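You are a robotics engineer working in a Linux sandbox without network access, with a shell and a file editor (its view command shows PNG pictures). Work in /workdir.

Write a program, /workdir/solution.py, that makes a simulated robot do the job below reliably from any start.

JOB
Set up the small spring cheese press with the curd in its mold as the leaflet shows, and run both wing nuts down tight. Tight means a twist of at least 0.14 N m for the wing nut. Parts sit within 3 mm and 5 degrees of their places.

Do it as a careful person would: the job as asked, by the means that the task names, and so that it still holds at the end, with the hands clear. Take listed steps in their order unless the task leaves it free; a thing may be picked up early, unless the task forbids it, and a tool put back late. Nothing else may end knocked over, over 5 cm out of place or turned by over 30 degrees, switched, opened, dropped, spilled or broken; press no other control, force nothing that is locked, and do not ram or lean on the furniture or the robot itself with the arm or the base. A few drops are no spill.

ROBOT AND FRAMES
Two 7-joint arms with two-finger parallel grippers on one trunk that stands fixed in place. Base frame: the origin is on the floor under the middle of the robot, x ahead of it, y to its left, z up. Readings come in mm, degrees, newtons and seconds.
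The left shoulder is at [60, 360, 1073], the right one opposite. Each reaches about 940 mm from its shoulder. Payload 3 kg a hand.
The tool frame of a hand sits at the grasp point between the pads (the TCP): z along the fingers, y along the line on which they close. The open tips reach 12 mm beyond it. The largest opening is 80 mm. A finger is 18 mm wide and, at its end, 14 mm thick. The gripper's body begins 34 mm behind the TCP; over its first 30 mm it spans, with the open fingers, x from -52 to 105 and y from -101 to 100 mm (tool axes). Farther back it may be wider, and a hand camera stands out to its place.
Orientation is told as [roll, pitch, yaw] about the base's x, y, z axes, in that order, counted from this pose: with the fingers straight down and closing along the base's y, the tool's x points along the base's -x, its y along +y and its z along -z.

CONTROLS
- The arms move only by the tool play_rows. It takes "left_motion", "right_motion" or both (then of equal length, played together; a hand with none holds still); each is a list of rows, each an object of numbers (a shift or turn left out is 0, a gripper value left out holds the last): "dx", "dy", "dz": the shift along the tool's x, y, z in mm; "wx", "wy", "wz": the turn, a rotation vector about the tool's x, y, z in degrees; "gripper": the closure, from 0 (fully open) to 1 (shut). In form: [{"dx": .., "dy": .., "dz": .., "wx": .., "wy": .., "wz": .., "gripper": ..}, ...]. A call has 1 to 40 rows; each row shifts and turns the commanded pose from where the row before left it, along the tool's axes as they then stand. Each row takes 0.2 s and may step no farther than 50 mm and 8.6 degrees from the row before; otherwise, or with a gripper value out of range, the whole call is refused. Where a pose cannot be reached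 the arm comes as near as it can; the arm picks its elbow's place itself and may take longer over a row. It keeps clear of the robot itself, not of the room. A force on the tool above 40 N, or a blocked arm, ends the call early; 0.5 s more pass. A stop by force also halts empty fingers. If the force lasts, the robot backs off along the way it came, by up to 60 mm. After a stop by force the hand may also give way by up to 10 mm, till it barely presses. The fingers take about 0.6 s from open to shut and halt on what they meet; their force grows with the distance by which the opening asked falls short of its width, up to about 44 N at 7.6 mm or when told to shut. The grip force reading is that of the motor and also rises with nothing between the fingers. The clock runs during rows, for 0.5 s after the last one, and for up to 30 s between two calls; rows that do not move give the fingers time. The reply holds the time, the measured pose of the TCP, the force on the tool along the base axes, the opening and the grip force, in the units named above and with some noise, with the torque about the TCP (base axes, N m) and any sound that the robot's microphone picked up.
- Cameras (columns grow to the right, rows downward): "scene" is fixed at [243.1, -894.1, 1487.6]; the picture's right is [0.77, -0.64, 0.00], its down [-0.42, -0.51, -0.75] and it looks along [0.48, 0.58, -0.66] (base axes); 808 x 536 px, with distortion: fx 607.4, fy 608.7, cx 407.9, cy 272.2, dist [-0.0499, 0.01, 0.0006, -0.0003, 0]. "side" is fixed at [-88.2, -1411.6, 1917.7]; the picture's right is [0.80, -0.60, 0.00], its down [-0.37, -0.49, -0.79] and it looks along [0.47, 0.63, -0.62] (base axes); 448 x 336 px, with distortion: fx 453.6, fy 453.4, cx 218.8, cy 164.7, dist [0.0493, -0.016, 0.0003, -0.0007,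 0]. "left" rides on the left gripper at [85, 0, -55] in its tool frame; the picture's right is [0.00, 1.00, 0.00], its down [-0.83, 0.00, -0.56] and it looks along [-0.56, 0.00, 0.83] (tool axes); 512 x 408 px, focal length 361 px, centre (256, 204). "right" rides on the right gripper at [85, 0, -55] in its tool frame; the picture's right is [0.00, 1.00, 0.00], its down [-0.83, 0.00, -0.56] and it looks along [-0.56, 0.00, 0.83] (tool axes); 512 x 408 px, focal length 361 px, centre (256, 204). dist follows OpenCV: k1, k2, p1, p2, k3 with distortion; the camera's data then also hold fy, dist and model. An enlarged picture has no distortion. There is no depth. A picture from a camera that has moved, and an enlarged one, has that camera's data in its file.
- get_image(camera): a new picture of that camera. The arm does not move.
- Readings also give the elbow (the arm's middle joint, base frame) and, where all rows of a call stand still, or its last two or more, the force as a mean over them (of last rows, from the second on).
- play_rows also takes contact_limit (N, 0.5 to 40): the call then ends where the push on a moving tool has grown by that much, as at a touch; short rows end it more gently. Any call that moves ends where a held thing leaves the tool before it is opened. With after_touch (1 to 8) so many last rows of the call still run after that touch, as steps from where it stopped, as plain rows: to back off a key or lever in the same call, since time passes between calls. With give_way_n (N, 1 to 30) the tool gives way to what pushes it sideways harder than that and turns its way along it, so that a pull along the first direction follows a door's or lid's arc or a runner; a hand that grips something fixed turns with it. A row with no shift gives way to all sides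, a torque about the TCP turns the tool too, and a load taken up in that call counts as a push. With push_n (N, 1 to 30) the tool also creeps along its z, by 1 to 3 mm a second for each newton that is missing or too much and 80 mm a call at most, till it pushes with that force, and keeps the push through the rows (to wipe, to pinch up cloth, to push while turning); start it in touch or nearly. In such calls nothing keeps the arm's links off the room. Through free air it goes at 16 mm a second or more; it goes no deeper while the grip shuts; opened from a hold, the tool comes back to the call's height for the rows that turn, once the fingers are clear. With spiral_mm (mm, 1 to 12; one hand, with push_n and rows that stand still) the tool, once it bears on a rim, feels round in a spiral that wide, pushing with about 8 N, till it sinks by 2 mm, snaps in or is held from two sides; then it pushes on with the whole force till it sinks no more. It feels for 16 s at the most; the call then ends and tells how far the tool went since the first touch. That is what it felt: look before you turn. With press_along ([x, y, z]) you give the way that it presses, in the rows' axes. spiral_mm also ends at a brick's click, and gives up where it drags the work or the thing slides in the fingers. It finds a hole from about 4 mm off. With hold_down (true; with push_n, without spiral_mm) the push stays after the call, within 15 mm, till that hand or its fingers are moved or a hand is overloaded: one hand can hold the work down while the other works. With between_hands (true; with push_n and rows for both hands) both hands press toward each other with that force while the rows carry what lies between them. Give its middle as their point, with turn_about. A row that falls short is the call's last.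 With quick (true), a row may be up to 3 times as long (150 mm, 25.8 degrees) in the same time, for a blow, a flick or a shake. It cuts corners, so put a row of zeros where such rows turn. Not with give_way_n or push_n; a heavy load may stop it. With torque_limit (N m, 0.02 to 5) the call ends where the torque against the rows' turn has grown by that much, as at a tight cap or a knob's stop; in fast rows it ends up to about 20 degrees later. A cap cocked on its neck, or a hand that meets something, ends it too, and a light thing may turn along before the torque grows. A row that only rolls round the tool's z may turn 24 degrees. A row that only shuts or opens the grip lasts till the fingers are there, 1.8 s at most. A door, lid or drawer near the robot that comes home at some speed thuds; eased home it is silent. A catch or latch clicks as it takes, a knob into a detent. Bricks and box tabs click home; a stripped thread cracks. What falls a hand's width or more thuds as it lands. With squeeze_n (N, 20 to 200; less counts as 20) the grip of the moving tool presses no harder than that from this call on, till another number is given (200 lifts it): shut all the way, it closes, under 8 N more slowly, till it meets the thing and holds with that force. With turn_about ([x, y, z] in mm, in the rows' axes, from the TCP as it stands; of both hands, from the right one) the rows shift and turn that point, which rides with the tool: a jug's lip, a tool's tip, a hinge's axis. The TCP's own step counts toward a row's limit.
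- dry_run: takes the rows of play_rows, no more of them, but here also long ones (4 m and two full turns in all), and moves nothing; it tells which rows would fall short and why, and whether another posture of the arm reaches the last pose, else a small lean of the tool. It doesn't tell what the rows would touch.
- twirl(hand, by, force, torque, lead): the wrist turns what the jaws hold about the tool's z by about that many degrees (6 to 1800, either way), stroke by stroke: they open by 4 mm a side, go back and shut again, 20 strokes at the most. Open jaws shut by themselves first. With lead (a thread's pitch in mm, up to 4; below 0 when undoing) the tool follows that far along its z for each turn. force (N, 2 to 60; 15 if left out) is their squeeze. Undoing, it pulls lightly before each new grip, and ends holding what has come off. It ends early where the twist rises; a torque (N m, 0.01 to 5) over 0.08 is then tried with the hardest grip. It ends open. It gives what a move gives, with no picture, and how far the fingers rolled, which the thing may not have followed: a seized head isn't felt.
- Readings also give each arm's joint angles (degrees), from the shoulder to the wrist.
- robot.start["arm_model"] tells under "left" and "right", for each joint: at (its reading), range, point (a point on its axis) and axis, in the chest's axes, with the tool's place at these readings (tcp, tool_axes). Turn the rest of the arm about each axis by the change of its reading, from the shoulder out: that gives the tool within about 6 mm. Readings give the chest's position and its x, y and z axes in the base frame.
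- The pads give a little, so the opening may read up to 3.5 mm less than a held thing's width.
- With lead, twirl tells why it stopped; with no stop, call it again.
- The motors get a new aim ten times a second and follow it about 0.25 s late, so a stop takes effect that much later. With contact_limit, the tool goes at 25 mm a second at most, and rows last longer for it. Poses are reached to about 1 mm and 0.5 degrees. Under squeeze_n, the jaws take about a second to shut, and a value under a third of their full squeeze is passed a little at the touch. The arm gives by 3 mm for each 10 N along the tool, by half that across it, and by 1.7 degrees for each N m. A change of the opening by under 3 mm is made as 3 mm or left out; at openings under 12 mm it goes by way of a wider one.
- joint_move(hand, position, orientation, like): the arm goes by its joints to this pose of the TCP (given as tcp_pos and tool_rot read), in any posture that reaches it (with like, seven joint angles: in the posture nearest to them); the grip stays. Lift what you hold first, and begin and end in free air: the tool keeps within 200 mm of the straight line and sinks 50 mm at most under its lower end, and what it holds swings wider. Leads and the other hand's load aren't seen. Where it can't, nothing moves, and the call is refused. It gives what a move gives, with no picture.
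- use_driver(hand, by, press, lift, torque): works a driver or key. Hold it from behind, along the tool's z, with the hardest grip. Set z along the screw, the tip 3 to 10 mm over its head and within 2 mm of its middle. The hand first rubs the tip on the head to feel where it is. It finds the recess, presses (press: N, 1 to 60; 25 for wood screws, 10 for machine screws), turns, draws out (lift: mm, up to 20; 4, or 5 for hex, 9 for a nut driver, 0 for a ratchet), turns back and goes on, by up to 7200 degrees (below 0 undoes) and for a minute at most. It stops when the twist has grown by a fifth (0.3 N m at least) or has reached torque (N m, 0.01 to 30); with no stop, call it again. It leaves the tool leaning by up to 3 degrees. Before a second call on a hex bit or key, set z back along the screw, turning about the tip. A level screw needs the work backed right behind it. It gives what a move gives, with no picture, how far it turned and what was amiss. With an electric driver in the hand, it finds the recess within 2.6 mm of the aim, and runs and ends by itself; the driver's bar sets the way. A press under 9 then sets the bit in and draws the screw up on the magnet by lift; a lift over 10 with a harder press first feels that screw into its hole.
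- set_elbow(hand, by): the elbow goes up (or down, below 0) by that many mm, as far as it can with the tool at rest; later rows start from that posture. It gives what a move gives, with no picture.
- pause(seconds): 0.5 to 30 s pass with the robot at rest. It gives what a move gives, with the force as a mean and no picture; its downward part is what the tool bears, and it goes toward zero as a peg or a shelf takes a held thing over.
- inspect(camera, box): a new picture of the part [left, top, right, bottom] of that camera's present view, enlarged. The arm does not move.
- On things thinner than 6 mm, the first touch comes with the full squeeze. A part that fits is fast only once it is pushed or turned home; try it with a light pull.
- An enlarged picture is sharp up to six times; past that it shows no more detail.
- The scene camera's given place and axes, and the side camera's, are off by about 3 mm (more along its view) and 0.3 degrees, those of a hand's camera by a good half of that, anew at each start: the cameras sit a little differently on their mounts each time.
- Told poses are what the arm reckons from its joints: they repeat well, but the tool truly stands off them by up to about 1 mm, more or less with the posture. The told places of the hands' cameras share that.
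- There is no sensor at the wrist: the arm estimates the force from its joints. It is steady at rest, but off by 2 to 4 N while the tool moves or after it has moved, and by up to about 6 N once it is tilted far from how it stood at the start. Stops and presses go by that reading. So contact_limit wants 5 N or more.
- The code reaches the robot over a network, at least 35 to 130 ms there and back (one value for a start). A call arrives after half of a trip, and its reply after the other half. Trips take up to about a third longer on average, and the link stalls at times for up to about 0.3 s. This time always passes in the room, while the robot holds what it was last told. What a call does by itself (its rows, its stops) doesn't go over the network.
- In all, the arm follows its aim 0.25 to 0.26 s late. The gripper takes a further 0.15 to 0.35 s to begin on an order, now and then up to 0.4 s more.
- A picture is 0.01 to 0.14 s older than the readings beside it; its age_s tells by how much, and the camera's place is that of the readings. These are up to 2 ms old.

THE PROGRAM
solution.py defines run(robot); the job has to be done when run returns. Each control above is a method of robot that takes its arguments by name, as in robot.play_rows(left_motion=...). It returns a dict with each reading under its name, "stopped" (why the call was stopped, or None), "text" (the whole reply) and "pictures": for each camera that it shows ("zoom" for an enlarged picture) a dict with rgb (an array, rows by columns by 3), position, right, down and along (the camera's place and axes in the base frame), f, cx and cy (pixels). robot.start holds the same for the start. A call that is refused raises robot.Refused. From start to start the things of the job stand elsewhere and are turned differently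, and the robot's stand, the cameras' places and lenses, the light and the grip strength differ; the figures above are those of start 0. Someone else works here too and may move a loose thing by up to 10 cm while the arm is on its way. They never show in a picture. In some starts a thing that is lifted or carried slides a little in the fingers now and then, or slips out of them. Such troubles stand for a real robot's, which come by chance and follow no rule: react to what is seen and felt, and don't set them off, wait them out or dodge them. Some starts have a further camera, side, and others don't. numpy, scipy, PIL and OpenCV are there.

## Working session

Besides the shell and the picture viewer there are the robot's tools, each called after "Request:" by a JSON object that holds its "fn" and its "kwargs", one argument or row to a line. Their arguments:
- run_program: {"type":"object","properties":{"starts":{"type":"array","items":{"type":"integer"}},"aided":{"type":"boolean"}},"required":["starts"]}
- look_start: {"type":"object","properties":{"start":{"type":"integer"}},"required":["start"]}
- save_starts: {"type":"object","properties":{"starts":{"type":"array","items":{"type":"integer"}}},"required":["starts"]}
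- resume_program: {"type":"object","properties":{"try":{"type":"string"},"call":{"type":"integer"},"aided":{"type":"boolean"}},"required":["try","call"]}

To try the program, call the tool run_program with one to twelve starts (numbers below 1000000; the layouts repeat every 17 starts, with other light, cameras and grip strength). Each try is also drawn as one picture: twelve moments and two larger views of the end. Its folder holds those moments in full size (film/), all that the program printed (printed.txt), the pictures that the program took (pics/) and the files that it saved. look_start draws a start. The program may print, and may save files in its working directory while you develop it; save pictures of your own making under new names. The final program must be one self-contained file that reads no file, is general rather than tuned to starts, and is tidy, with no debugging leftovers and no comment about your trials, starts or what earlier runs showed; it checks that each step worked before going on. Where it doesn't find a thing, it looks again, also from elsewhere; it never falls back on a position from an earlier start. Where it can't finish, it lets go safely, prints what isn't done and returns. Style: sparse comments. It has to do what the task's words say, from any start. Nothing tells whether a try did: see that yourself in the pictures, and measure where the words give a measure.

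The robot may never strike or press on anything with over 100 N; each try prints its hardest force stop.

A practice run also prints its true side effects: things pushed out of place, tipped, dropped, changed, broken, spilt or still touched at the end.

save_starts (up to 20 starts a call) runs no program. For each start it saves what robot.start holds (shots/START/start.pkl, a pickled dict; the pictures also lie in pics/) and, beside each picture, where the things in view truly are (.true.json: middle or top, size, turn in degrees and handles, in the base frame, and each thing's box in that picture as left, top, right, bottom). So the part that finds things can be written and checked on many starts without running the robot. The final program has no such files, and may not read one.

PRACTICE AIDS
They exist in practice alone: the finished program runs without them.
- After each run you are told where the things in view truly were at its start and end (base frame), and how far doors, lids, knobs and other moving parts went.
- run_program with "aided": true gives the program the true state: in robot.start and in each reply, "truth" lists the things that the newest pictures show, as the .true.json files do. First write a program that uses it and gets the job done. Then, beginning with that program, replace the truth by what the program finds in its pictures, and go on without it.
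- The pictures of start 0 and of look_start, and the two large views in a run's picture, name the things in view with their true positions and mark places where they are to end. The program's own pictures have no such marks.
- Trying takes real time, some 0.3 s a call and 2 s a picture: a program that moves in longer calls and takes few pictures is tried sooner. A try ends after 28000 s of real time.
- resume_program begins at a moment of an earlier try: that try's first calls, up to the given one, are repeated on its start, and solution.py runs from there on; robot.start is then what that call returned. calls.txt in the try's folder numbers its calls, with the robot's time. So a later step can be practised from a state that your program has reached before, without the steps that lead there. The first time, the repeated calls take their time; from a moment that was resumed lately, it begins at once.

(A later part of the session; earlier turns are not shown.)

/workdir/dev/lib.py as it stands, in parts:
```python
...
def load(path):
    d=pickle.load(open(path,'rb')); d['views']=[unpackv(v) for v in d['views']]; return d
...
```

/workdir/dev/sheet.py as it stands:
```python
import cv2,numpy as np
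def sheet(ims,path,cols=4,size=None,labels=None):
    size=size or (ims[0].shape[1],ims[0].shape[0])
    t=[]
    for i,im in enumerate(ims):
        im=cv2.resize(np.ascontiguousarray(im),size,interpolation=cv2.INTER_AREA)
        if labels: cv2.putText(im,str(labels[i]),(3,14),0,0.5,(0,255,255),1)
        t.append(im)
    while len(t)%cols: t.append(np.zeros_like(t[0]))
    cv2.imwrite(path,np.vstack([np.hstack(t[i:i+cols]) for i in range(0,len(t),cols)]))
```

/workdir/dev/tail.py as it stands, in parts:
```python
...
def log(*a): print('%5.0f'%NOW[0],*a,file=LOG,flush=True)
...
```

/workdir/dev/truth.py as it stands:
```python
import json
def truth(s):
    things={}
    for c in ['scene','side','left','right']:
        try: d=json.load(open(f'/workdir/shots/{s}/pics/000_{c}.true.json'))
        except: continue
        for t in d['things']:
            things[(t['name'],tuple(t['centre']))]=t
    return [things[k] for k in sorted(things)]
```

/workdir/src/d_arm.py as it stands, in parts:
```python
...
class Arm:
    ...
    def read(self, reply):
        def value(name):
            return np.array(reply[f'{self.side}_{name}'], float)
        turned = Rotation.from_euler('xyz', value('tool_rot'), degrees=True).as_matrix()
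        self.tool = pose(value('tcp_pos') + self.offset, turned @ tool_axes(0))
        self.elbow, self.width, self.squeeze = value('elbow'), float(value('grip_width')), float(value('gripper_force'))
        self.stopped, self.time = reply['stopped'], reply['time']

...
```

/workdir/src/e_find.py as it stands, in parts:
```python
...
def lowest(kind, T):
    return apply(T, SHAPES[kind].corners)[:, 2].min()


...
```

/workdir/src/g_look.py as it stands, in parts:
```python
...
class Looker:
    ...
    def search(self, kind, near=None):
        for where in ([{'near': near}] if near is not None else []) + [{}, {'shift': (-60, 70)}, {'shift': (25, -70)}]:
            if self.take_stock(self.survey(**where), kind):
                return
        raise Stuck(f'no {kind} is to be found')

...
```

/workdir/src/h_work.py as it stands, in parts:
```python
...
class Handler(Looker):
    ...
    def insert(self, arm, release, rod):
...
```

View /tmp/show.png

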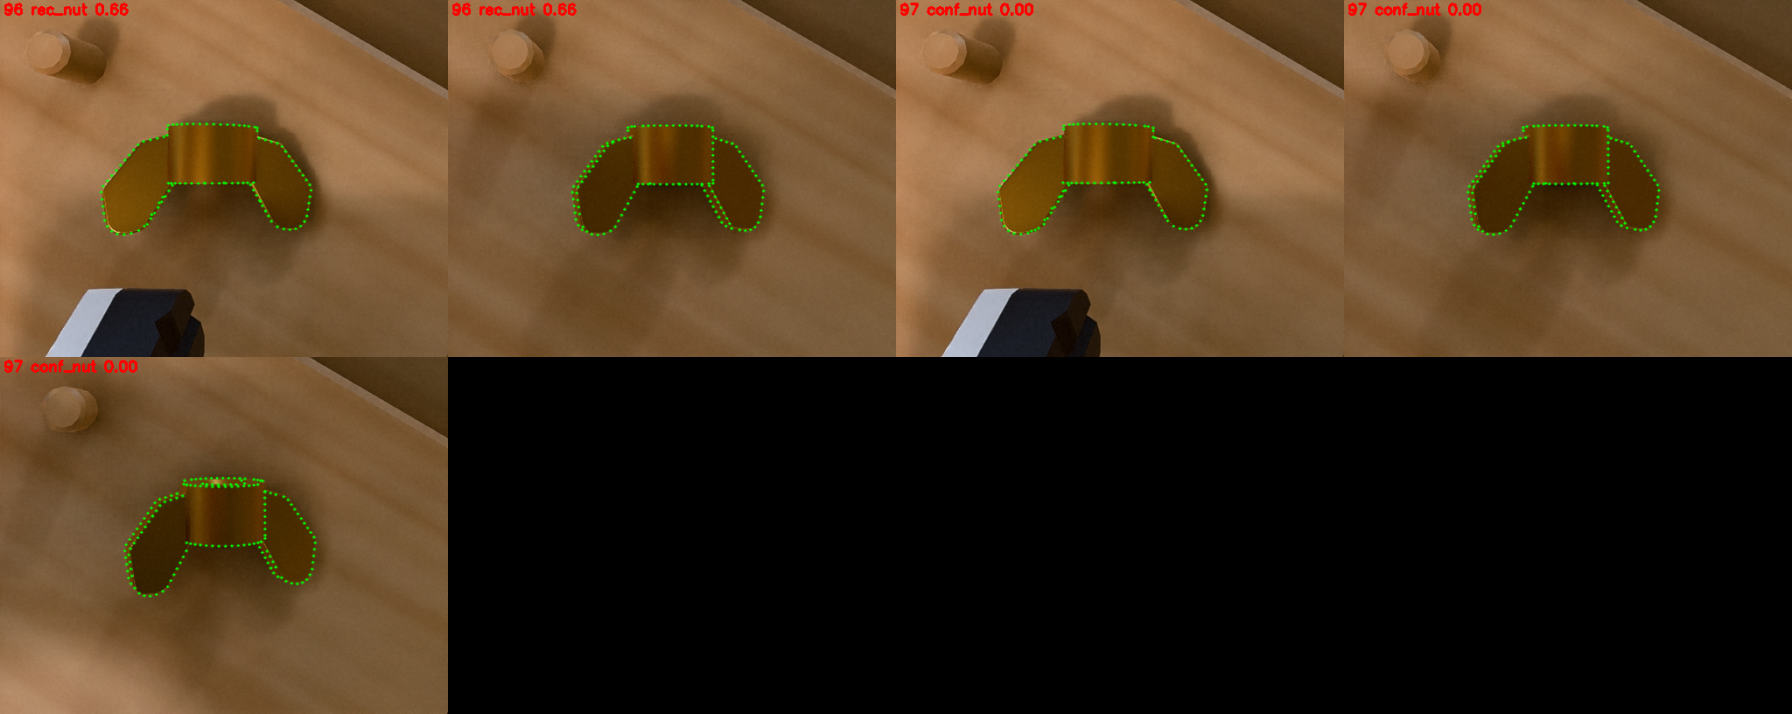

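```bash
cd /workdir && cat src/f_plan.py
```

```text
# ---------------------------------------------------------------- planning

ALL_ROUND = tuple(range(0, 360, 15))

# The turns at which the jaws may close on each thing, and its holds: the point pinched, the width there, its depth on the pads.
HOLDS = {'base': (ALL_ROUND, [((0, 0, ROD_TOP - 13), 8, 3)]),
         'dish': (ALL_ROUND, [((0, y, z), 2, 7) for z in (17, 20) for y in (-47, 47)]),
         'mold': (ALL_ROUND, [((0, 0, z), 58.5, 3) for z in (48, 32)]),
         'curd': (ALL_ROUND, [((0, 0, z), 49.5, 6) for z in (27, 21, 34)]),
         'follower': (ALL_ROUND, [((0, 0, 26), 16, 6), ((0, 0, 7), 50.7, 6)]),
         'pusher': (ALL_ROUND, [((0, 0, z), 47, 3) for z in (20, 15)]),
         'bar': ((0, 180), [((x, 0, 7.5), 32, 5.5) for x in (0, -15, 15)]),
         'cup': (ALL_ROUND, [((0, 0, 6), 25, 7)]),
         'spring': (ALL_ROUND, [((0, 0, z), 16.6, 5) for z in (20, 14)]),
         'washer': (ALL_ROUND, [((0, 0, 1.25), 25, 8.5)]),
         'nut': ((90, 270), [((0, 0, 13), 38.5, 5)])}
# Things that lie may also be taken by their ends: the middle between these, the width there and the depth on the pads.
ENDS = {'mold': (30, 60, 0), 'curd': (21, 42, 0), 'pusher': (15, 30, 0), 'cup': (5.5, 11, 4), 'spring': (14, 28, 5), 'nut': (7.2, 14.4, 5)}
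SHOVE, TRAIL = 45, 160

Grasp = collections.namedtuple('Grasp', 'cost arm tool load width opening')
Release = collections.namedtuple('Release', 'cost tool fall final')
# Poses where a thing is to go, their costs, how far it may be let fall there, and from what height it comes down.
Goal = collections.namedtuple('Goal', 'poses costs fall rise')


def spun(T, angles):
    return T @ np.array([pose(R=turn(UP, a)) for a in angles])


def plumb_strain(arm, points):
    return arm.strain(shifted(spun(pose(R=tool_axes(0)), (0, 120, 240)), points[..., None, :])).min(-1)


@functools.lru_cache(None)
def ways_to_hold(kind):
    """Tool poses in the frame of a thing, with the widths held and their costs."""
    spins, holds = HOLDS[kind]
    axis = pose([*RODS[0], 0]) if kind == 'base' else pose()
    holds = [(spun(axis, spins) @ pose(pinch), width, depth, 0.3 * rank) for rank, (pinch, width, depth) in enumerate(holds)]
    if kind in ENDS:
        middle, width, depth = ENDS[kind]
        holds.append((np.array([pose(middle * UP, turn([1, 0, 0], a)) for a in (-90, 90)]), width, depth, 1.5))
    skin, ways = SHAPES[kind].skin(3), []
    for (frames, width, depth, cost), pitch in itertools.product(holds, range(-180, 180, 4)):
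        tools = frames @ pose(R=tool_axes(0, pitch)) @ pose([0, 0, -depth])
        points = apply(inverse(tools[0]), skin)
        if PALM.distance(points).min() > 3 and fingers(round(width + 14)).distance(points).min() > 1:
            ways.append((tools, width, cost))
    return ways


def squared_up(thing):
    """A thing's pose, turned about its own axis so that level jaws are among the ways to hold it."""
    T, axis = thing.pose, thing.pose[:3, 2]
    if 10 < lean(T) < 170 and (thing.shape.round or 50 < lean(T) < 130):
        level = unit(np.cross(UP, axis))
        level *= 1 if level @ T[:3, 0] > 0 else -1
        if thing.shape.round or between(level, T[:3, 0]) < 30:
            return pose(T[:3, 3], np.c_[level, np.cross(axis, level), axis])
    return T


class Planner:
    """Chooses how to take a thing and where to let it go; doubt shuffles the choices after a failure."""

    def __init__(self, scene, arms, thing, goal, doubt=0.0):
        self.scene, self.arms, self.thing, self.goal, self.doubt = scene, arms, thing, goal, doubt
        self.terrain = scene.terrain(without=[thing])
        self.ends = [T[:3, 3] for T in (goal.poses[:1] if goal else [t.pose for t in scene.reserved[-1:]])]
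        self.random = np.random.default_rng(int(100 * doubt))

    def jitter(self, costs):
        return costs + self.doubt * self.random.random(np.shape(costs))

    def looseness(self, load, width):
        """The cost of catching the thing only with the rim of a pad."""
        x, y, z = apply(load, self.thing.shape.skin(2)).T
        inside = np.minimum(TIP - z, 9 - np.abs(x))
        purchase = min(inside[np.abs(side * y - width / 2) < 4].max(initial=0) for side in (-1, 1))
        return max(5 - purchase, 0) ** 2 if purchase > 2.5 else np.inf

    def grasps(self, arm, reverse=False):
        flip = pose(self.thing.shape.height * UP, turn([1, 0, 0], 180)) if reverse else pose()
        frame, found = squared_up(self.thing) @ flip, []
        way = min(length(arm.tool[:3, 3] - self.thing.middle) / 400, 1.2)
        for tools, width, cost in ways_to_hold(self.thing.kind):
            tools = frame @ tools
            tools = tools[(slant(tools) < 55) & (np.abs(tools[:, 2, 1]) < 0.4)]
            costs = cost + arm.strain(tools) + (slant(tools) / 45) ** 2 + (tools[:, 2, 1] / 0.25) ** 2 + apart(tools, arm.tool) / 150 + way
            costs += sum(4 * (tools[:, :3, 1] @ dent) ** 2 for dent in self.thing.dents)
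            tools, costs = tools[np.isfinite(costs)], self.jitter(costs[np.isfinite(costs)])
            options = []
            for spare in (14, 7) if len(tools) else ():
                widths = [width, min(width + spare, FULLY_OPEN)]
                lift = np.maximum(0.3 - self.terrain.headroom(arm, tools, widths), 0)
                cramped = self.terrain.headroom(arm, tools, widths, 3) + lift < 0
                total = np.where(lift < 4.2, costs + 0.06 * lift ** 2 + cramped + (spare < 10), np.inf)
                i = total.argmin()
                tool = raised(tools[i], lift[i])
                load = inverse(tool) @ self.thing.pose @ flip
                if np.isfinite(total[i]):
                    options.append(Grasp(total[i] + self.looseness(load, width), arm, tool, load, *widths))
            found += sorted((g for g in options if np.isfinite(g.cost)), key=lambda g: g.cost)[:1]
        return found

    def release(self, grasp, goal, final):
        """The best of a goal's poses for a thing that is held so."""
        arm, width, tools = grasp.arm, grasp.width, goal.poses @ inverse(grasp.load)
        costs = goal.costs + np.maximum(arm.strain(tools), arm.strain(raised(tools, goal.rise))) + (slant(tools) / 40) ** 2
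        if final:
            costs += apart(tools, grasp.tool) / 400 if arm.sighted is None else np.minimum(apart(tools, arm.sighted) / 40, 1.2)
        if final and self.thing.kind == 'nut':
            turned = shifted(pose(R=turn(UP, 180)) @ shifted(tools, -self.ends[0]), self.ends[0])
            costs = costs + arm.strain(turned) + np.abs(arm.posture(tools)[2] - 100) / 30 + np.where(slant(tools) > 10, np.inf, slant(tools) / 6)
        costs = np.where(slant(tools) < 66, self.jitter(costs), np.inf)
        order = np.argsort(costs)[:np.isfinite(costs).sum()]
        best = Release(np.inf, None, 0, final)
        for chunk in np.array_split(order[:1500], 1 + min(len(order), 1500) // 100):
            if not len(chunk) or costs[chunk[0]] > best.cost:
                break
            widths = [width, min(width + 8, FULLY_OPEN)]
            fall = np.maximum(0.8 - self.terrain.headroom(arm, tools[chunk], widths), 0)
            cramped = self.terrain.headroom(arm, tools[chunk], widths, 3) + fall < 0
            total = np.where(fall <= goal.fall, costs[chunk] + fall / goal.fall + 0.5 * cramped, np.inf)
            i = total.argmin()
            if total[i] < best.cost:
                best = Release(total[i], tools[chunk[i]], fall[i], final)
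        return best

    def spots(self):
        """Flat, free places on the table and the boards, with their costs."""
        terrain, size = self.scene.terrain([self.thing], self.scene.reserved), self.thing.shape.radius
        rows, columns = self.scene.top.shape
        points = np.stack(np.meshgrid(np.arange(0, columns, 12), np.arange(0, rows, 12), [0.0]), -1).reshape(-1, 3)
        points[:, :2] += self.scene.origin
        points[:, 2] = terrain.height(points)
        lowest = terrain.height(points[:, None] + ring(min(size + 8, 40), 0, count=12)[0]).min(1)
        room, inland = (int(size + 14), 55) if size < 45 else (int(size + 5), 0.8 * size)
        good = (self.scene.inland(points) > inland) & (terrain.height(points, room) < lowest + 1.5)
        points = points[good & (points[:, 2] < self.scene.table + BOARD + 2)]
        costs = (sum(np.linalg.norm(points - p, axis=1) for p in [self.thing.middle] + self.ends) / 400
                 + 3 * np.maximum(1 - self.scene.inland(points) / 110, 0)
                 + (terrain.height(points, 70) > points[:, 2] + 20) + (terrain.height(points, 110) > points[:, 2] + 90))
        costs += np.min([self.onward(points, yaw, 0) for yaw in (0, 180)], axis=0).clip(0, 3)
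        order = np.argsort(self.jitter(costs))[:120]
        return points[order], costs[order]

    def onward(self, points, yaw, tilt, terrain=None, last=True):
        """The cost of gripping again at these points; the last grip must be made by an arm that reaches the goal."""
        tools = shifted(pose(R=tool_axes(yaw, tilt)), points + 20 * UP)
        width = min(2 * self.thing.shape.radius + 10, 64)
        costs = []
        for arm in self.arms:
            onward = sum(plumb_strain(arm, end) for end in self.ends) if last else 0
            blocked = terrain.headroom(arm, tools, [width]) < 0 if terrain else False
            costs.append(np.where(blocked, np.inf, arm.strain(tools) + onward))
        return np.min(costs, axis=0)

    @functools.lru_cache(None)
    def next_grips(self, rest):
        """For each turn and spot, the cost of the next grip on a thing left upright or lying."""
        terrain, free = self.scene.terrain([self.thing], self.scene.reserved), self.thing.shape.round and not rest
        ways = ((0, 46, 0), (180, -30, 0)) if rest else ((0, 0, 0), (0, 28, 1.5)) if free else ((0, 0, 0), (180, 0, 0))
        costs = np.min([[self.onward(self.spots[0], yaw + flip, tilt, terrain, not rest) + toll for yaw in ALL_ROUND]
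                        for flip, tilt, toll in ways], axis=0)
        return np.broadcast_to(np.sort(costs, axis=0)[1], costs.shape) if free else costs

    def rests(self, load, rest):
        """Poses for setting a held thing down, upright or lying, to take it afresh."""
        shape = self.thing.shape
        turned = {tilt: pose(R=tool_axes(0, tilt)) @ load for tilt in range(-32, 52, 4)}
        misses = {tilt: np.hypot(lean(T) - rest, 0 if shape.round else 0.4 * (between(T[:3, 0], UP) - 90)) for tilt, T in turned.items()}
        allowed = 25 if rest else STEADY[self.thing.kind]
        tilts = sorted((t for t in misses if misses[t] < allowed), key=lambda t: (misses[t] / 12) ** 2 + (t / 45) ** 2)[:4]
        poses, costs = [np.zeros((0, 4, 4))], [np.zeros(0)]
        for tilt, yaw in itertools.product(tilts, ALL_ROUND):
            R = tool_axes(yaw, tilt) @ load[:3, :3]
            origin = np.r_[-(R @ shape.middle)[:2], 0.3 - (shape.corners @ R.T)[:, 2].min()]
            poses.append(shifted(pose(origin, R), self.spots[0]))
            next_yaw = bearing(R[:, 2]) if rest else yaw
            costs.append(self.spots[1] + self.next_grips(rest)[round(next_yaw / 15) % 24] + 1.5 * (misses[tilt] / allowed) ** 2)
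        return Goal(np.concatenate(poses), np.concatenate(costs), 6.0 if rest else 2.0 + self.doubt, 50)

    def stages(self):
        """Straight to the goal, else stood up on the way, else laid down the better way round."""
        if self.goal:
            yield 0, lambda load: self.goal
        if self.thing.kind != 'base':
            yield 5, lambda load: self.rests(load, 0)
        if self.thing.kind in ENDS and lean(self.thing.pose) > 45:
            yield 11, lambda load: self.rests(load, 90)

    def onward_from(self, grasps):
        best = np.inf, None, None
        for (toll, goal), grasp in itertools.product(self.stages(), grasps):
            if toll + grasp.cost < best[0]:
                release = self.release(grasp, goal(grasp.load), toll == 0)
                if toll + grasp.cost + release.cost < best[0]:
                    best = toll + grasp.cost + release.cost, grasp, release
        return best[1:]

    def plan(self):
        ends = (False, True) if self.thing.kind in REVERSIBLE and lean(self.thing.pose) > 45 else (False,)
        return self.onward_from(sorted((g for arm in self.arms for end in ends for g in self.grasps(arm, end)), key=lambda g: g.cost))

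    def let_go(self, arm):
        return self.onward_from([Grasp(0, arm, arm.tool, arm.load, arm.width, 0)])[1]

    def shove(self):
        """The arm and the ends of a level push with shut fingers that brings the thing into the open."""
        middle, skin = self.thing.middle, apply(self.thing.pose, self.thing.shape.skin(2))
        skin[:, 2] = np.maximum(skin[:, 2], self.terrain.height(skin[skin[:, 2].argmin()]))
        best = np.inf, None
        for way in ALL_ROUND:
            along, across = ((skin - middle) @ heading(way + a) for a in (0, 90))
            end = middle + SHOVE * heading(way)
            if self.scene.inland(end) < 30 or min(self.terrain.gap(skin + d * heading(way), 0) for d in range(10, SHOVE + 10, 5)) < -3:
                continue
            crowded = np.mean([self.terrain.height(end, int(self.thing.shape.radius) + m) > skin[:, 2].min() + 5 for m in range(0, 30, 5)])
            crowded += max(1 - self.scene.inland(end) / 70, 0)
            line = middle + np.outer(np.linspace(along.min() - 14, along[np.abs(across) < 14].min() - 9 + SHOVE, 12), heading(way))
            for arm, flip, tilt in itertools.product(self.arms, (0, 180), (0, 20)):
                tools = shifted(pose(R=tool_axes(way + flip, tilt)), line)
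                tools = raised(tools, 1.5 - self.terrain.headroom(arm, tools, [0]).min())
                bite = skin[np.abs(across) < 10, 2].max() - tools[0, 2, 3] + TIP
                cost = self.jitter(arm.strain(tools).max() + 4 * crowded + 6 / bite + tilt / 20) if bite > 1.5 else np.inf
                if cost < best[0]:
                    best = cost, (arm, tools[0], tools[-1], end)
        return best[1]


def in_the_way(scene, arms, path):
    """The small things that the base would run into, or that would lie too close to its rods to be taken."""
    for thing in scene.things:
        gaps = [base.distance(apply(thing.pose, thing.shape.corners)).min() for base in path]
        if thing.shape.radius < 30 and min(gaps) < 150:
            planner = Planner(scene, arms, thing, None)
            planner.terrain = scene.terrain([scene.base, thing], path[-1:])
            cramped = gaps[-1] < 150 and (min((g.cost for arm in arms for g in planner.grasps(arm)), default=9) > 4.5
                                          or (thing.kind == 'nut' and lean(thing.pose) > 20))
            if min(gaps) < 20 or cramped:
                yield thing


def site_costs(scene, arms, poses):
    """How hard it is for the arms to work from straight above on the base in each pose."""
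    points = apply_all(poses, np.array([(*RODS[0], ROD_TOP), (*RODS[1], ROD_TOP), (0, 0, 60)]))
    strains = np.array([plumb_strain(arm, points) for arm in arms])
    beyond = np.linalg.norm(points[None, ..., :2] - np.array([arm.shoulder[:2] for arm in arms])[:, None, None], axis=-1) / 100
    strains = np.where(np.isfinite(strains), strains, beyond)
    return 2 * strains.sum(-1).min(0) + np.minimum(strains[..., :2].min(-1), 2).sum(0) + np.minimum(strains[..., 2], 1).sum(0)


def best_haul(scene, arms, doubt):
    """The poses through which to draw the base by its first rod, like a cart, if that brings it to a better place."""
    base, small = scene.base, [t for t in scene.things if t.shape.radius < 30]
    here = site_costs(scene, arms, base.pose[None])[0]
    if here < 2.5:
        return None
    terrain, cluttered = scene.terrain([base] + small), scene.terrain([base])
    xs, ys = (np.arange(0, n, 10) + o for n, o in zip(scene.top.shape[::-1], scene.origin))
    targets = np.stack(np.meshgrid(xs, ys, [scene.table]), -1).reshape(-1, 3)
    outline, share, paths = base.shape.solids[0].skin(20), np.linspace(0, 1, 9), []
    for start in spun(base.pose, (0, 180)):
        rod, front = apply(start, [*RODS[0], 0]), bearing(-start[:3, 0])
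        for way in targets[scene.inland(targets) > 50] - rod:
            off = np.radians(wrap(bearing(way) - front))
            if abs(off) < 1.7 and 15 < length(way) < 400:
                yaws = off - 2 * np.arctan(np.tan(off / 2) * np.exp(-length(way) * share / TRAIL))
                moves = np.tile(pose(rod), (len(share), 1, 1))
                moves[:, :3, :3] = Rotation.from_rotvec(np.outer(yaws, UP)).as_matrix()
                paths.append(shifted(moves @ pose(-rod) @ start, np.outer(share, way)))
    paths = np.array(paths).reshape(-1, len(share), 4, 4)
    swept, sites = apply_all(paths[:, 1:], outline), site_costs(scene, arms, paths[:, -1])
    useful = (sites < here - 1) & (terrain.height(swept, 3).max((1, 2)) < scene.table + 3) & (scene.inland(swept[:, -1]).min(1) > 22)
    paths, swept = paths[useful], swept[useful]
    costs = (sites[useful] + np.linalg.norm((paths[:, -1] - paths[:, 0])[:, :3, 3], axis=1) / 400
             + sum((terrain.height(swept[:, 2:], margin).max(2) > scene.table + 3).mean(1) for margin in (10, 20, 35))
             + 1.5 * (cluttered.height(swept, 25) > terrain.height(swept, 25) + 1).any((1, 2))
             + np.maximum(1 - scene.inland(swept[:, -1]).min(1) / 50, 0) + doubt * np.random.default_rng(0).random(len(paths)))
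    return paths[costs.argmin()] if len(paths) else None
```

```bash
cd /workdir && cat dev/lib.py | head -40; cat > /tmp/tb.py <<'E'
import sys,glob,pickle,re
sys.path.insert(0,'/workdir/dev')
from lib import *
for r in sorted(glob.glob('/workdir/runs/02[6-9]_*')):
    try: L=open(r+'/log.txt').read()
    except: continue
    m=re.search(r'table (\d+\.\d)',L)
    if not m: continue
    head=L[:m.start()]
    res=[]
    for n,k in re.findall(r'recognise #(\d+) (nut|spring)',head):
        d=pickle.load(open(glob.glob(r+'/d/%03d_*'%int(n))[0],'rb'))
        if d['score']<0.2: continue
        z=lowest(k,d['pose']); res.append(round(min((z-745,z-757),key=abs),1))
    rods=[float(x) for x in re.findall(r'guide #\d+ rod \S+ \[ *\S+ +\S+ +(\S+?) *\]',L)]
    print(r[-12:],'table %.1f'%(float(m.group(1))-745),res,'med %.1f'%np.median(res),'rods %.1f sd %.1f'%(np.mean(rods)-745-159.5,np.std(rods)) if rods else '')
E
python3 /tmp/tb.py
```

```text
import glob,sys,pickle
sys.path.insert(0,'/workdir/dev')
for _f in sorted(glob.glob('/workdir/src/[a-y]_*.py')): exec(compile(open(_f).read(),_f,'exec'))
from sheet import sheet
def mkview(c,covers=()):
    cam=pose(c['position'],Rotation.from_matrix(np.c_[c['right'],c['down'],c['along']]).as_matrix())
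    return View(c['rgb'],cam,c['f'],(c['cx']-0.5,c['cy']-0.5),covers)
def overlay(v,items,shift=(0,0),k=1):
    im=v.rgb[...,::-1].copy()
    if k!=1: im=cv2.resize(im,None,fx=k,fy=k,interpolation=cv2.INTER_CUBIC)
    for shape,T in items:
        P,u,n=v.outline(shape,T)
        if not len(P): continue
        u=u+np.array(shift)*(v.f/v.depth(P))[:,None]
        for a in (u+0.5)*k-0.5: cv2.circle(im,(int(a[0]*16),int(a[1]*16)),16,(0,255,0),-1,cv2.LINE_AA,4)
    return im
def unpack(d): return View(d['rgb'],d['camera'],d['f'],d['centre'],[(fingers(round(d["width"])),d['tool'],0.7)])
from truth import truth
KIND={'cheese mold':'mold','drained curd':'curd','maple follower':'follower','oak crossbar':'bar','press spring':'spring','spring cup':'cup','spring press base':'base','walnut pusher':'pusher','whey dish':'dish','wide washer':'washer','wing nut':'nut','cheese mold board':'mold board','curd board':'curd board'}
def unpack2(p,mount):
    tool=p['camera']@inverse(CAMERA)
    return View(p['rgb'],shifted(p['camera'],tool[:3,:3]@mount),p['f'],p['centre'],[(fingers(round(p["width"])),tool,0.7)])
def survey_views(s):
    d=pickle.load(open(f'/workdir/data/s{s}.pkl','rb'))
    return [unpack2(p,d['mount'][p['side']]) for p in d['survey']]
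def unpackv(p):
    cov=[(SHAPES[k] if isinstance(k,str) else fingers(round(k)),T,m) for k,T,m in p['covers']]
    return View(cv2.imdecode(p['png'],1),p['camera'],p['f'],p['centre'],cov)
def load(path):
    d=pickle.load(open(path,'rb')); d['views']=[unpackv(v) for v in d['views']]; return d
def ps(T): return '%s y%.0f l%.1f'%(np.round(T[:3,3],1),bearing(T[:3,0]),lean(T))
def ts(T): return '%s y%.0f s%.1f'%(np.round(T[:3,3],1),wrap(twist(T)),slant(T))
np.set_printoptions(precision=2,suppress=True,linewidth=200)
s/026_start0 table -0.3 [np.float64(0.7), np.float64(0.1), np.float64(1.5), np.float64(1.1)] med 0.9 rods 0.7 sd 0.1
s/026_start1 table -1.9 [np.float64(-0.4), np.float64(-0.3), np.float64(0.1), np.float64(0.8)] med -0.1 rods -1.5 sd 0.6
s/026_start3 table -1.2 [np.float64(0.4), np.float64(1.0), np.float64(0.7), np.float64(1.6)] med 0.8 rods 0.5 sd 0.4
s/026_start4 table -0.9 [np.float64(0.8), np.float64(-0.9), np.float64(1.6), np.float64(-3.5)] med -0.0 rods 0.0 sd 0.5
s/026_start6 table 0.0 [np.float64(0.3), np.float64(0.5), np.float64(0.2), np.float64(1.0)] med 0.4 rods 0.3 sd 0.2
s/026_start8 table -1.0 [np.float64(0.5), np.float64(0.4), np.float64(0.4), np.float64(1.4)] med 0.5 rods 0.1 sd 0.5
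/028_start43 table -1.3 [np.float64(0.1), np.float64(0.7), np.float64(1.8), np.float64(0.8)] med 0.8 rods 0.6 sd 0.8
/028_start44 table -0.5 [np.float64(-0.1), np.float64(0.1), np.float64(0.3), np.float64(0.2)] med 0.2 rods -0.2 sd 0.4
/028_start45 table -2.1 [np.float64(-0.4), np.float64(0.1), np.float64(0.4), np.float64(-1.6)] med -0.2 rods -0.7 sd 0.9
/029_start48 table -2.5 [np.float64(-0.8), np.float64(0.3), np.float64(-0.0), np.float64(1.7)] med 0.1 rods 0.4 sd 0.5
/029_start49 table -0.1 [np.float64(1.1), np.float64(1.4), np.float64(2.2), np.float64(-0.6)] med 1.2 rods 0.6 sd 0.2
/029_start62 table -1.5 [np.float64(0.1), np.float64(-0.9), np.float64(1.1), np.float64(0.2)] med 0.2 rods -0.1 sd 0.4
```

```bash
cd /workdir && for s in 49 62; do echo "--- $s"; grep -E "table|TROUBLE|SEARCH|seated|==|SOUND|SHORT|CURD" runs/029_start$s/log.txt | cut -c1-130 | grep -v "==" ; done
```

```text
--- 49
   94 table 744.9 real 672
  334   seated True dish [ 0.48 -0.75  0.14] lean 0.4
  391   seated True mold [-0.37  0.57 -0.33] lean 0.3
  422   CURD True 44.7 3.2
  450   seated True curd [ 1.24 -0.65 -1.74] lean 0.3
  514   seated True follower [ 0.59 -0.66  0.24] lean 0.1
  571   seated True pusher [-0.54 -0.02  0.17] lean 0.4
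  638   seated True bar [-0.04 -0.29  0.35] lean 0.3
  701   seated True cup [-0.49  0.18 -0.21] lean 0.1
  763   seated True cup [ 0.16 -0.39  0.05] lean 0.2
  822   seated True spring [ 2.32 -0.8   0.26] lean 2.1
  894   seated False spring [-2.34 -1.49  1.92] lean 6.3
  894 TROUBLE the spring does not sit right
  950   seated True spring [-0.65  0.34  1.36] lean 0.6
 1003   seated True washer [-0.12 -0.04  1.43] lean 0.5
 1060   seated True washer [-0.38 -0.06  0.34] lean 0.4
 1130   seated True nut [0.   0.   0.87] lean 1.0
 1262   seated True nut [0.   0.   0.95] lean 1.0
 1271   seated True nut [0.   0.   0.41] lean 1.1
 1368   seated True nut [ 0.    0.   -3.09] lean 0.4
 1448   seated True nut [ 0.    0.   -4.83] lean 0.5
 1486   seated True nut [ 0.    0.   -4.77] lean 0.5
 1521   seated True nut [ 0.   -0.    0.47] lean 0.4
 1611   seated True nut [ 0.    0.   -2.71] lean 0.5
 1697   seated True nut [ 0.    0.   -4.64] lean 0.1
--- 62
   94 table 743.5 real 665
  217 TROUBLE the jaws did not close on the nut as they should
  345 TROUBLE the jaws did not close on the nut as they should
  365 TROUBLE the nut is not where it was
  374 SEARCH nut [688.83  36.6  764.64]
  664   seated True dish [ 0.66 -0.06  0.51] lean 0.2
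  722   seated True mold [ 0.05 -0.14  0.29] lean 0.2
  759   CURD True 44.9 2.7
  786   seated True curd [-3.36 -0.74 -1.85] lean 0.3
  819 TROUBLE stopped in row 4 (right hand): the held thing left the tool; the commanded pose is now the measured one
  828 SEARCH follower [ 846.11 -506.36  756.65]
  906   seated True follower [-0.38  0.01  0.41] lean 0.3
  969   seated True pusher [-0.13 -0.16  0.07] lean 0.1
 1038   seated True bar [-0.44  0.08 -0.13] lean 0.7
 1113   seated True cup [ 0.23 -0.08 -0.14] lean 0.1
 1176   seated True cup [-0.09 -0.51  0.08] lean 0.1
 1245   seated True spring [-0.26 -0.24  0.34] lean 0.7
 1307   seated True spring [-1.92  0.85  3.35] lean 1.5
 1320     SHORT 0.5 deg r [714.4  64.3 816.6] y-0 s4.5 err [3.3 0.1 2.7] F [-1.6, -0.4, 1.9] M -0.12 w 79.9 0.1 q [30, 59, 4, 65, 
 1351 TROUBLE the washer does not go in
 1383   seated True washer [0.57 0.26 0.34] lean 0.4
 1510   seated True washer [0.28 0.51 1.51] lean 0.2
 1580   seated True nut [0.   0.   0.76] lean 0.3
 1598     SHORT 0.7 deg r [ 783.6 -568.6  792.1] y61 s14.9 err [3.3 2.5 1.2] F [0.2, -1.5, 0.0] M 0.1 w 79.5 0.1 q [-16, 61, 5, 63
 1761     SHORT 0.3 deg r [ 799.9 -139.9  950.3] y-34 s1.0 err [-1.1  1.3 -4.2] F [-1.2, -0.3, -1.7] M -0.12 w 79.9 0.1 q [24, 50,
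 1765   seated True nut [0.  0.  1.4] lean 0.9
 1774   seated True nut [0.   0.   1.09] lean 0.9
 1867   seated True nut [ 0.    0.   -3.71] lean 0.0
 1942   seated True nut [-0.    0.   -4.78] lean 0.5
 1982   seated True nut [0.   0.   0.39] lean 0.2
 2067   seated True nut [ 0.    0.   -3.19] lean 0.3
 2150   seated True nut [ 0.    0.   -4.64] lean 0.4
```

```bash
cd /workdir && awk '$1>=94 && $1<=600' runs/029_start62/log.txt | grep -vE "have|lowered True|elbow" | cut -c1-190 | head -90
```

```text
   94   recognise #4 spring 0.47 [623.7 188.8 744.2] y-0 l0.1 mid [623.7 188.8 758.2] moved [ 0.8 -0.7  1.6]
   94 table 743.5 real 665
   97 CHECKPOINT look time 96.9 real 667
   97 == base
   97   haul from cost 20.4 ('[ 811.6 -171.1  743.5] y-10 l0.0', '[ 730.4 -141.5  743.5] y-17 l0.0', '1.0') 0.3s
   97   plan nut n0 none 0.0s
  112   recognise #5 nut 0.63 [730.8  -2.  757.7] y-31 l125.1 mid [726.6  -9.3 751.7] moved [ 0.4  0.3 -0.1]
  112   plan nut n0 none 0.0s
  112   SHOVE nut ('left', '[745.9  10.  771.1] y-135 s0.0', '[710.5 -25.4 771.1] y-135 s0.0') 0.2s
  120     grip 0.0 l [745.8   9.8 816.1] y-135 s0.2 err [-0.1 -0.2  0. ] F [-0.6, 1.0, -2.2] M 0.19 w 0.0 12.8 q [22, 59, 7, 63, -7, 57, -104] 
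  138   recognise #6 nut 0.59 [703.2 -29.6 757.8] y-45 l125.3 mid [697.3 -35.5 751.9] moved [2.5 5.6 0.1]
  138   plan nut n35 left grasp 0.6 [695.1 -37.7 757.1] y-135 s9.3 open 52 -> stage 1.1 [678.5  49.8 769.1] y-135 s20.0 fall 0.4 lean 96 2.4s
  149   recognise #7 nut 0.65 [703.2 -29.3 758.3] y-45 l125.3 mid [697.2 -35.2 752.4] moved [-0.1  0.3  0.5]
  149   plan nut n39 left grasp 0.5 [694.8 -37.6 757.6] y-135 s13.3 open 52 -> stage 1.0 [678.3  49.5 769.2] y-135 s16.0 fall 0.0 lean 96 2.0s
  155   confirm moved [0.06 0.1  0.18]
  157     grip 52.5 l [696.2 -36.8 810.1] y-136 s13.1 err [ 1.4  0.7 -0.1] F [-0.6, 1.2, -0.9] M 0.18 w 52.8 0.1 q [33, 54, 1, 75, -18, 49, -90] 
  165     grip 0.0 l [694.6 -37.6 758.5] y-135 s13.4 err [0.6 0.5 1.2] F [0.1, 1.1, 1.8] M 0.31 w 38.0 21.3 q [34, 59, -1, 72, -17, 46, -89] 
  167   feel #9 nut 0.81 shift [ 0.09  0.02 -0.04] turn [-0.2 -0.4  0.1] w 38.0 20.9
  167   plan nut n1 left grasp 0.0 [695.2 -36.9 782.1] y-135 s13.4 open 0 -> stage 0.9 [678.3  49.6 770.1] y-135 s16.0 fall 0.0 lean 95 1.2s
  173   feel #10 nut 0.74 shift [-1.07  0.08  0.36] turn [-0.2 -3.1 -0.2] w 37.6 20.9
  179     STOP l [678.7  50.2 773.3] y-135 s12.7 err [1.6 0.8 3.3] F [-0.3, -0.3, 0.3] M 0.26 w 37.6 20.7 q [15, 51, 11, 85, 3, 48, -115] ["stopped in row 6 (left hand): the force on the too
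  179     lowered False 3.1 over the level F [-0.3 -0.3  0.3]
  181     grip 46.6 l [678.6  50.2 773.3] y-135 s12.7 err [1.5 0.8 0.2] F [-0.2, -0.2, 0.4] M 0.25 w 46.9 0.2 q [15, 51, 11, 85, 3, 48, -115] 
  188   recognise #11 nut 0.65 [683.9  59.  765.1] y-45 l90.8 mid [676.6  51.7 764.9] moved [-1.9  1.9 -1.3]
  188   haul from cost 20.4 ('[ 811.6 -171.1  743.5] y-10 l0.0', '[ 719.7 -134.   743.5] y-18 l0.0', '1.0') 0.3s
  188   plan nut n92 left grasp 1.7 [672.7  47.8 769.7] y-135 s34.8 open 52 -> stage 2.1 [680.1  39.3 774.5] y-135 s32.0 fall 0.0 lean 24 1.8s
  201   recognise #12 nut 0.63 [683.5  58.3 764.7] y-45 l90.4 mid [676.2  51.  764.6] moved [-0.4 -0.7 -0.3]
  201   plan nut n88 left grasp 1.9 [672.3  47.1 769.7] y-135 s34.4 open 52 -> stage 2.1 [680.3  39.5 774.6] y-135 s32.0 fall 0.0 lean 24 2.6s
  207   confirm moved [-0.09  0.09 -0.06]
  209     grip 52.5 l [672.2  46.6 817.9] y-135 s34.8 err [ 0.1 -0.4 -0.2] F [0.4, 0.5, -1.2] M 0.26 w 52.8 0.1 q [37, 43, -5, 96, -46, 43, -65] 
  213     STOP l [672.3  47.  771.5] y-135 s34.8 err [ 0.1 -0.2  2.2] F [0.2, 1.0, 2.1] M 0.24 w 52.8 0.2 q [37, 48, -6, 94, -48, 40, -62] ["stopped in row 9 (left hand): the force on the to
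  213     lowered False 1.9 over the level F [0.2 1.  2.1]
  215     grip 0.0 l [672.2  47.2 771.5] y-135 s34.8 err [ 0.  -0.   0.3] F [-0.4, 1.6, -0.6] M 0.2 w 0.0 15.3 q [37, 48, -6, 94, -48, 40, -62] 
  217     grip 52.5 l [672.3  47.2 771.5] y-135 s34.8 err [ 0.1 -0.   0.3] F [0.1, 1.6, -0.5] M 0.21 w 52.1 0.0 q [37, 48, -6, 94, -48, 40, -62] 
  217 TROUBLE the jaws did not close on the nut as they should
  224   haul from cost 20.4 ('[ 811.6 -171.1  743.5] y-10 l0.0', '[ 710.9 -139.9  743.5] y-15 l0.0', '1.0') 0.3s
  224   plan nut n87 left grasp 2.3 [672.   47.  769.7] y-135 s38.3 open 52 -> stage 2.2 [680.2  39.5 774.9] y-135 s28.0 fall 0.0 lean 24 1.7s
  233   recognise #14 nut 0.70 [700.4  70.3 769.1] y1 l124.8 mid [700.6  61.9 763.2] moved [24.5 10.8 -1.3]
  233   plan nut n0 none 0.0s
  233   SHOVE nut ('left', '[732.1  70.3 771.1] y-165 s0.0', '[683.8  57.4 771.1] y-165 s0.0') 0.3s
  240     grip 0.0 l [732.6  70.2 817.1] y-165 s0.3 err [ 0.   0.2 -0.3] F [0.3, 1.0, -0.5] M 0.17 w 0.0 16.5 q [14, 51, 11, 79, -12, 50, -135] 
  259   recognise #15 nut 0.60 [666.4  62.6 769.7] y-43 l129.5 mid [661.2  56.6 763.2] moved [ 4.1  6.3 -0. ]
  259   plan nut n43 left grasp 1.4 [658.9  53.9 768.9] y-131 s17.5 open 52 -> stage 1.0 [690.6  49.9 769.8] y-135 s16.0 fall 0.0 lean 96 2.5s
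  268   recognise #16 nut 0.57 [666.8  62.2 770. ] y-43 l129.5 mid [661.7  56.2 763.5] moved [ 0.4 -0.4  0.3]
  268   plan nut n46 left grasp 1.1 [659.3  53.5 768.9] y-131 s17.5 open 52 -> stage 1.0 [690.5  49.8 769.6] y-135 s16.0 fall 0.0 lean 96 2.5s
  275   confirm moved [-0.08  0.11  0.06]
  277     grip 52.5 l [658.8  54.1 821. ] y-131 s17.5 err [-0.4  0.6 -0.5] F [0.4, 1.5, -1.8] M 0.14 w 52.5 0.0 q [35, 40, -6, 100, -21, 38, -83] 
  283     grip 0.0 l [659.9  52.8 770.8] y-131 s17.8 err [ 0.7 -0.8  1.7] F [0.4, 0.5, 3.0] M 0.29 w 37.6 21.0 q [36, 46, -8, 98, -20, 34, -82] 
  285   feel #18 nut 0.83 shift [-0.77  0.21 -1.19] turn [-0.4 -2.2  3.2] w 37.6 20.9
  285   plan nut n1 left grasp 0.0 [659.1  54.4 793.7] y-131 s17.8 open 0 -> stage 1.2 [679.9  37.6 769.9] y165 s16.0 fall 0.0 lean 94 1.5s
  293   feel #19 nut 0.77 shift [-0.17 -0.02  0.11] turn [-0.1 -0.1  0. ] w 37.6 21.5
  300     STOP l [679.8  37.6 772.1] y165 s15.7 err [-0.6  0.2  1.7] F [-1.1, 1.1, 1.8] M 0.36 w 37.6 21.0 q [14, 60, 17, 68, -13, 68, -162] ["stopped in row 6 (left hand): the force on the 
  300     lowered False 2.2 over the level F [-1.1  1.1  1.8]
  301     grip 46.6 l [679.8  37.6 772. ] y165 s15.7 err [-0.6  0.2 -0.6] F [-1.3, 1.2, 1.7] M 0.36 w 46.5 0.1 q [14, 60, 17, 68, -13, 68, -162] 
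  311   recognise #20 nut 0.72 [688.8  36.4 765.1] y-108 l90.8 mid [679.   39.5 764.9] moved [ 0.7  1.7 -0.4]
  311   haul from cost 20.4 ('[ 811.6 -171.1  743.5] y-10 l0.0', '[ 710.9 -139.9  743.5] y-15 l0.0', '1.0') 0.4s
  311   plan nut n87 left grasp 2.6 [673.4  41.3 769.7] y162 s38.8 open 52 -> stage 2.1 [680.3  39.6 774.3] y-135 s32.0 fall 0.0 lean 20 1.9s
  325   recognise #21 nut 0.66 [688.8  36.5 764.9] y-109 l90.8 mid [679.   39.7 764.7] moved [ 0.   0.2 -0.2]
  325   plan nut n87 left grasp 2.5 [673.5  41.6 769.7] y162 s38.8 open 52 -> stage 2.1 [680.5  39.7 774.4] y-135 s32.0 fall 0.0 lean 20 2.0s
  332   confirm moved [ 0.04  0.07 -0.17]
  334     grip 52.5 l [673.7  41.3 818.3] y162 s39.0 err [0.  0.2 0.4] F [1.2, 1.6, -2.4] M 0.05 w 52.5 0.0 q [42, 43, -15, 115, 0, -15, -163] 
  342     STOP l [673.3  41.1 771.8] y162 s38.8 err [-0.2 -0.4  3.3] F [0.1, 2.1, -0.4] M 0.15 w 52.5 0.5 q [42, 50, -15, 112, 0, -19, -161] ["stopped in row 9 (left hand): the force on the 
  342     lowered False 2.2 over the level F [ 0.1  2.1 -0.4]
  343     STOP l [672.7  40.9 771.8] y162 s38.9 err [-0.8 -0.6  1.1] F [1.1, -0.8, 0.4] M 0.24 w 0.0 15.4 q [42, 50, -15, 112, 0, -19, -161] ['stopped in row 1 (left hand): the held thing le
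  343     grip 0.0 l [672.7  40.9 771.8] y162 s38.9 err [0. 0. 0.] F [1.1, -0.8, 0.4] M 0.24 w 0.0 15.4 q [42, 50, -15, 112, 0, -19, -161] ['stopped in row 1 (left hand): the held thing left
  345     grip 52.5 l [673.   41.6 772.2] y162 s38.9 err [0.3 0.7 0.4] F [1.8, 0.3, -0.9] M 0.26 w 52.8 0.1 q [42, 50, -15, 112, 0, -19, -161] 
  345 TROUBLE the jaws did not close on the nut as they should
  352   haul from cost 20.4 ('[ 811.6 -171.1  743.5] y-10 l0.0', '[ 710.9 -139.9  743.5] y-15 l0.0', '1.0') 0.4s
  352   plan nut n88 left grasp 3.5 [673.5  41.6 769.7] y162 s38.3 open 52 -> stage 2.2 [680.2  39.5 774.9] y-135 s28.0 fall 0.0 lean 24 2.1s
  365   recognise #23 nut 0.12 [709.2  44.9 763.2] y144 l89.6 mid [715.3  53.3 763.3] moved [36.2 13.5 -1.3]
  365 TROUBLE the nut is not where it was
  374 SEARCH nut [688.83  36.6  764.64]
  416   recognise #24 nut 0.62 [713.9  49.4 769.7] y138 l124.6 mid [719.5  55.7 763.9] moved [-0.6 -0.3  0.1]
  416   haul from cost 20.4 ('[ 811.6 -171.1  743.5] y-10 l0.0', '[ 710.9 -139.9  743.5] y-15 l0.0', '1.0') 0.3s
  416   plan nut n25 left grasp 2.8 [720.6  56.9 767.8] y-131 s7.4 open 52 -> stage 2.0 [690.2  37.5 767.3] y-135 s36.0 fall 2.9 lean 96 2.7s
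  437   recognise #25 nut 0.56 [715.   49.4 770.2] y138 l124.6 mid [720.6  55.7 764.4] moved [ 1.1 -0.   0.5]
  437   plan nut n27 left grasp 0.4 [721.6  56.9 767.8] y-132 s7.4 open 52 -> stage 2.3 [678.2  37.4 766.8] y-135 s40.0 fall 3.4 lean 92 1.3s
  441   confirm moved [-0.    0.1   0.09]
  443     grip 52.5 l [720.4  55.9 821.3] y-131 s7.1 err [-1.3 -0.9 -0.7] F [0.5, 0.4, -0.1] M 0.11 w 52.8 0.0 q [27, 48, -2, 83, -7, 46, -100] 
  449     STOP l [722.2  56.7 769.7] y-132 s7.1 err [-1.2 -0.4  1.6] F [-0.7, 0.7, -0.4] M 0.17 w 52.8 0.0 q [27, 54, -1, 80, -7, 43, -99] ["stopped in row 11 (left hand): the force on the t
  449     lowered False 1.8 over the level F [-0.7  0.7 -0.4]
  451     grip 0.0 l [722.3  56.6 769.7] y-132 s7.1 err [-1.1 -0.5 -0.2] F [-0.6, 0.6, -0.3] M 0.16 w 38.0 20.7 q [27, 54, -1, 80, -7, 43, -99] 
  453   feel #27 nut 0.79 shift [-0.1   0.1   0.22] turn [-0.1  0.8  0.8] w 38.0 20.9
  453   plan nut n1 left grasp 0.0 [722.2  56.6 795.1] y-132 s7.1 open 0 -> stage 1.9 [678.   49.4 768.8] y-135 s32.0 fall 1.4 lean 99 1.2s
  458   feel #28 nut 0.80 shift [-0.03 -0.01  0.05] turn [-1.2 -0.1 -1.5] w 38.0 20.7
  465     lowered False 2.0 over the level F [-0.1  2.2  1.4]
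  466     grip 47.0 l [678.3  48.9 772.4] y-136 s31.6 err [-0.4 -0.4  2.3] F [1.7, 2.2, 1.7] M 0.27 w 46.9 0.4 q [38, 49, -8, 93, -40, 39, -70] 
  476   recognise #29 nut 0.63 [671.5  39.4 764.1] y132 l90.3 mid [679.1  46.3 764. ] moved [ 0.5 -3.  -2.4]
  476   haul from cost 20.4 ('[ 811.6 -171.1  743.5] y-10 l0.0', '[ 710.9 -139.9  743.5] y-15 l0.0', '1.0') 0.4s
  476   plan nut n84 left grasp 3.2 [682.8  49.6 769.5] y-138 s26.3 open 52 -> stage 2.4 [675.8  35.  773.1] y-135 s48.0 fall 0.0 lean 16 1.7s
```

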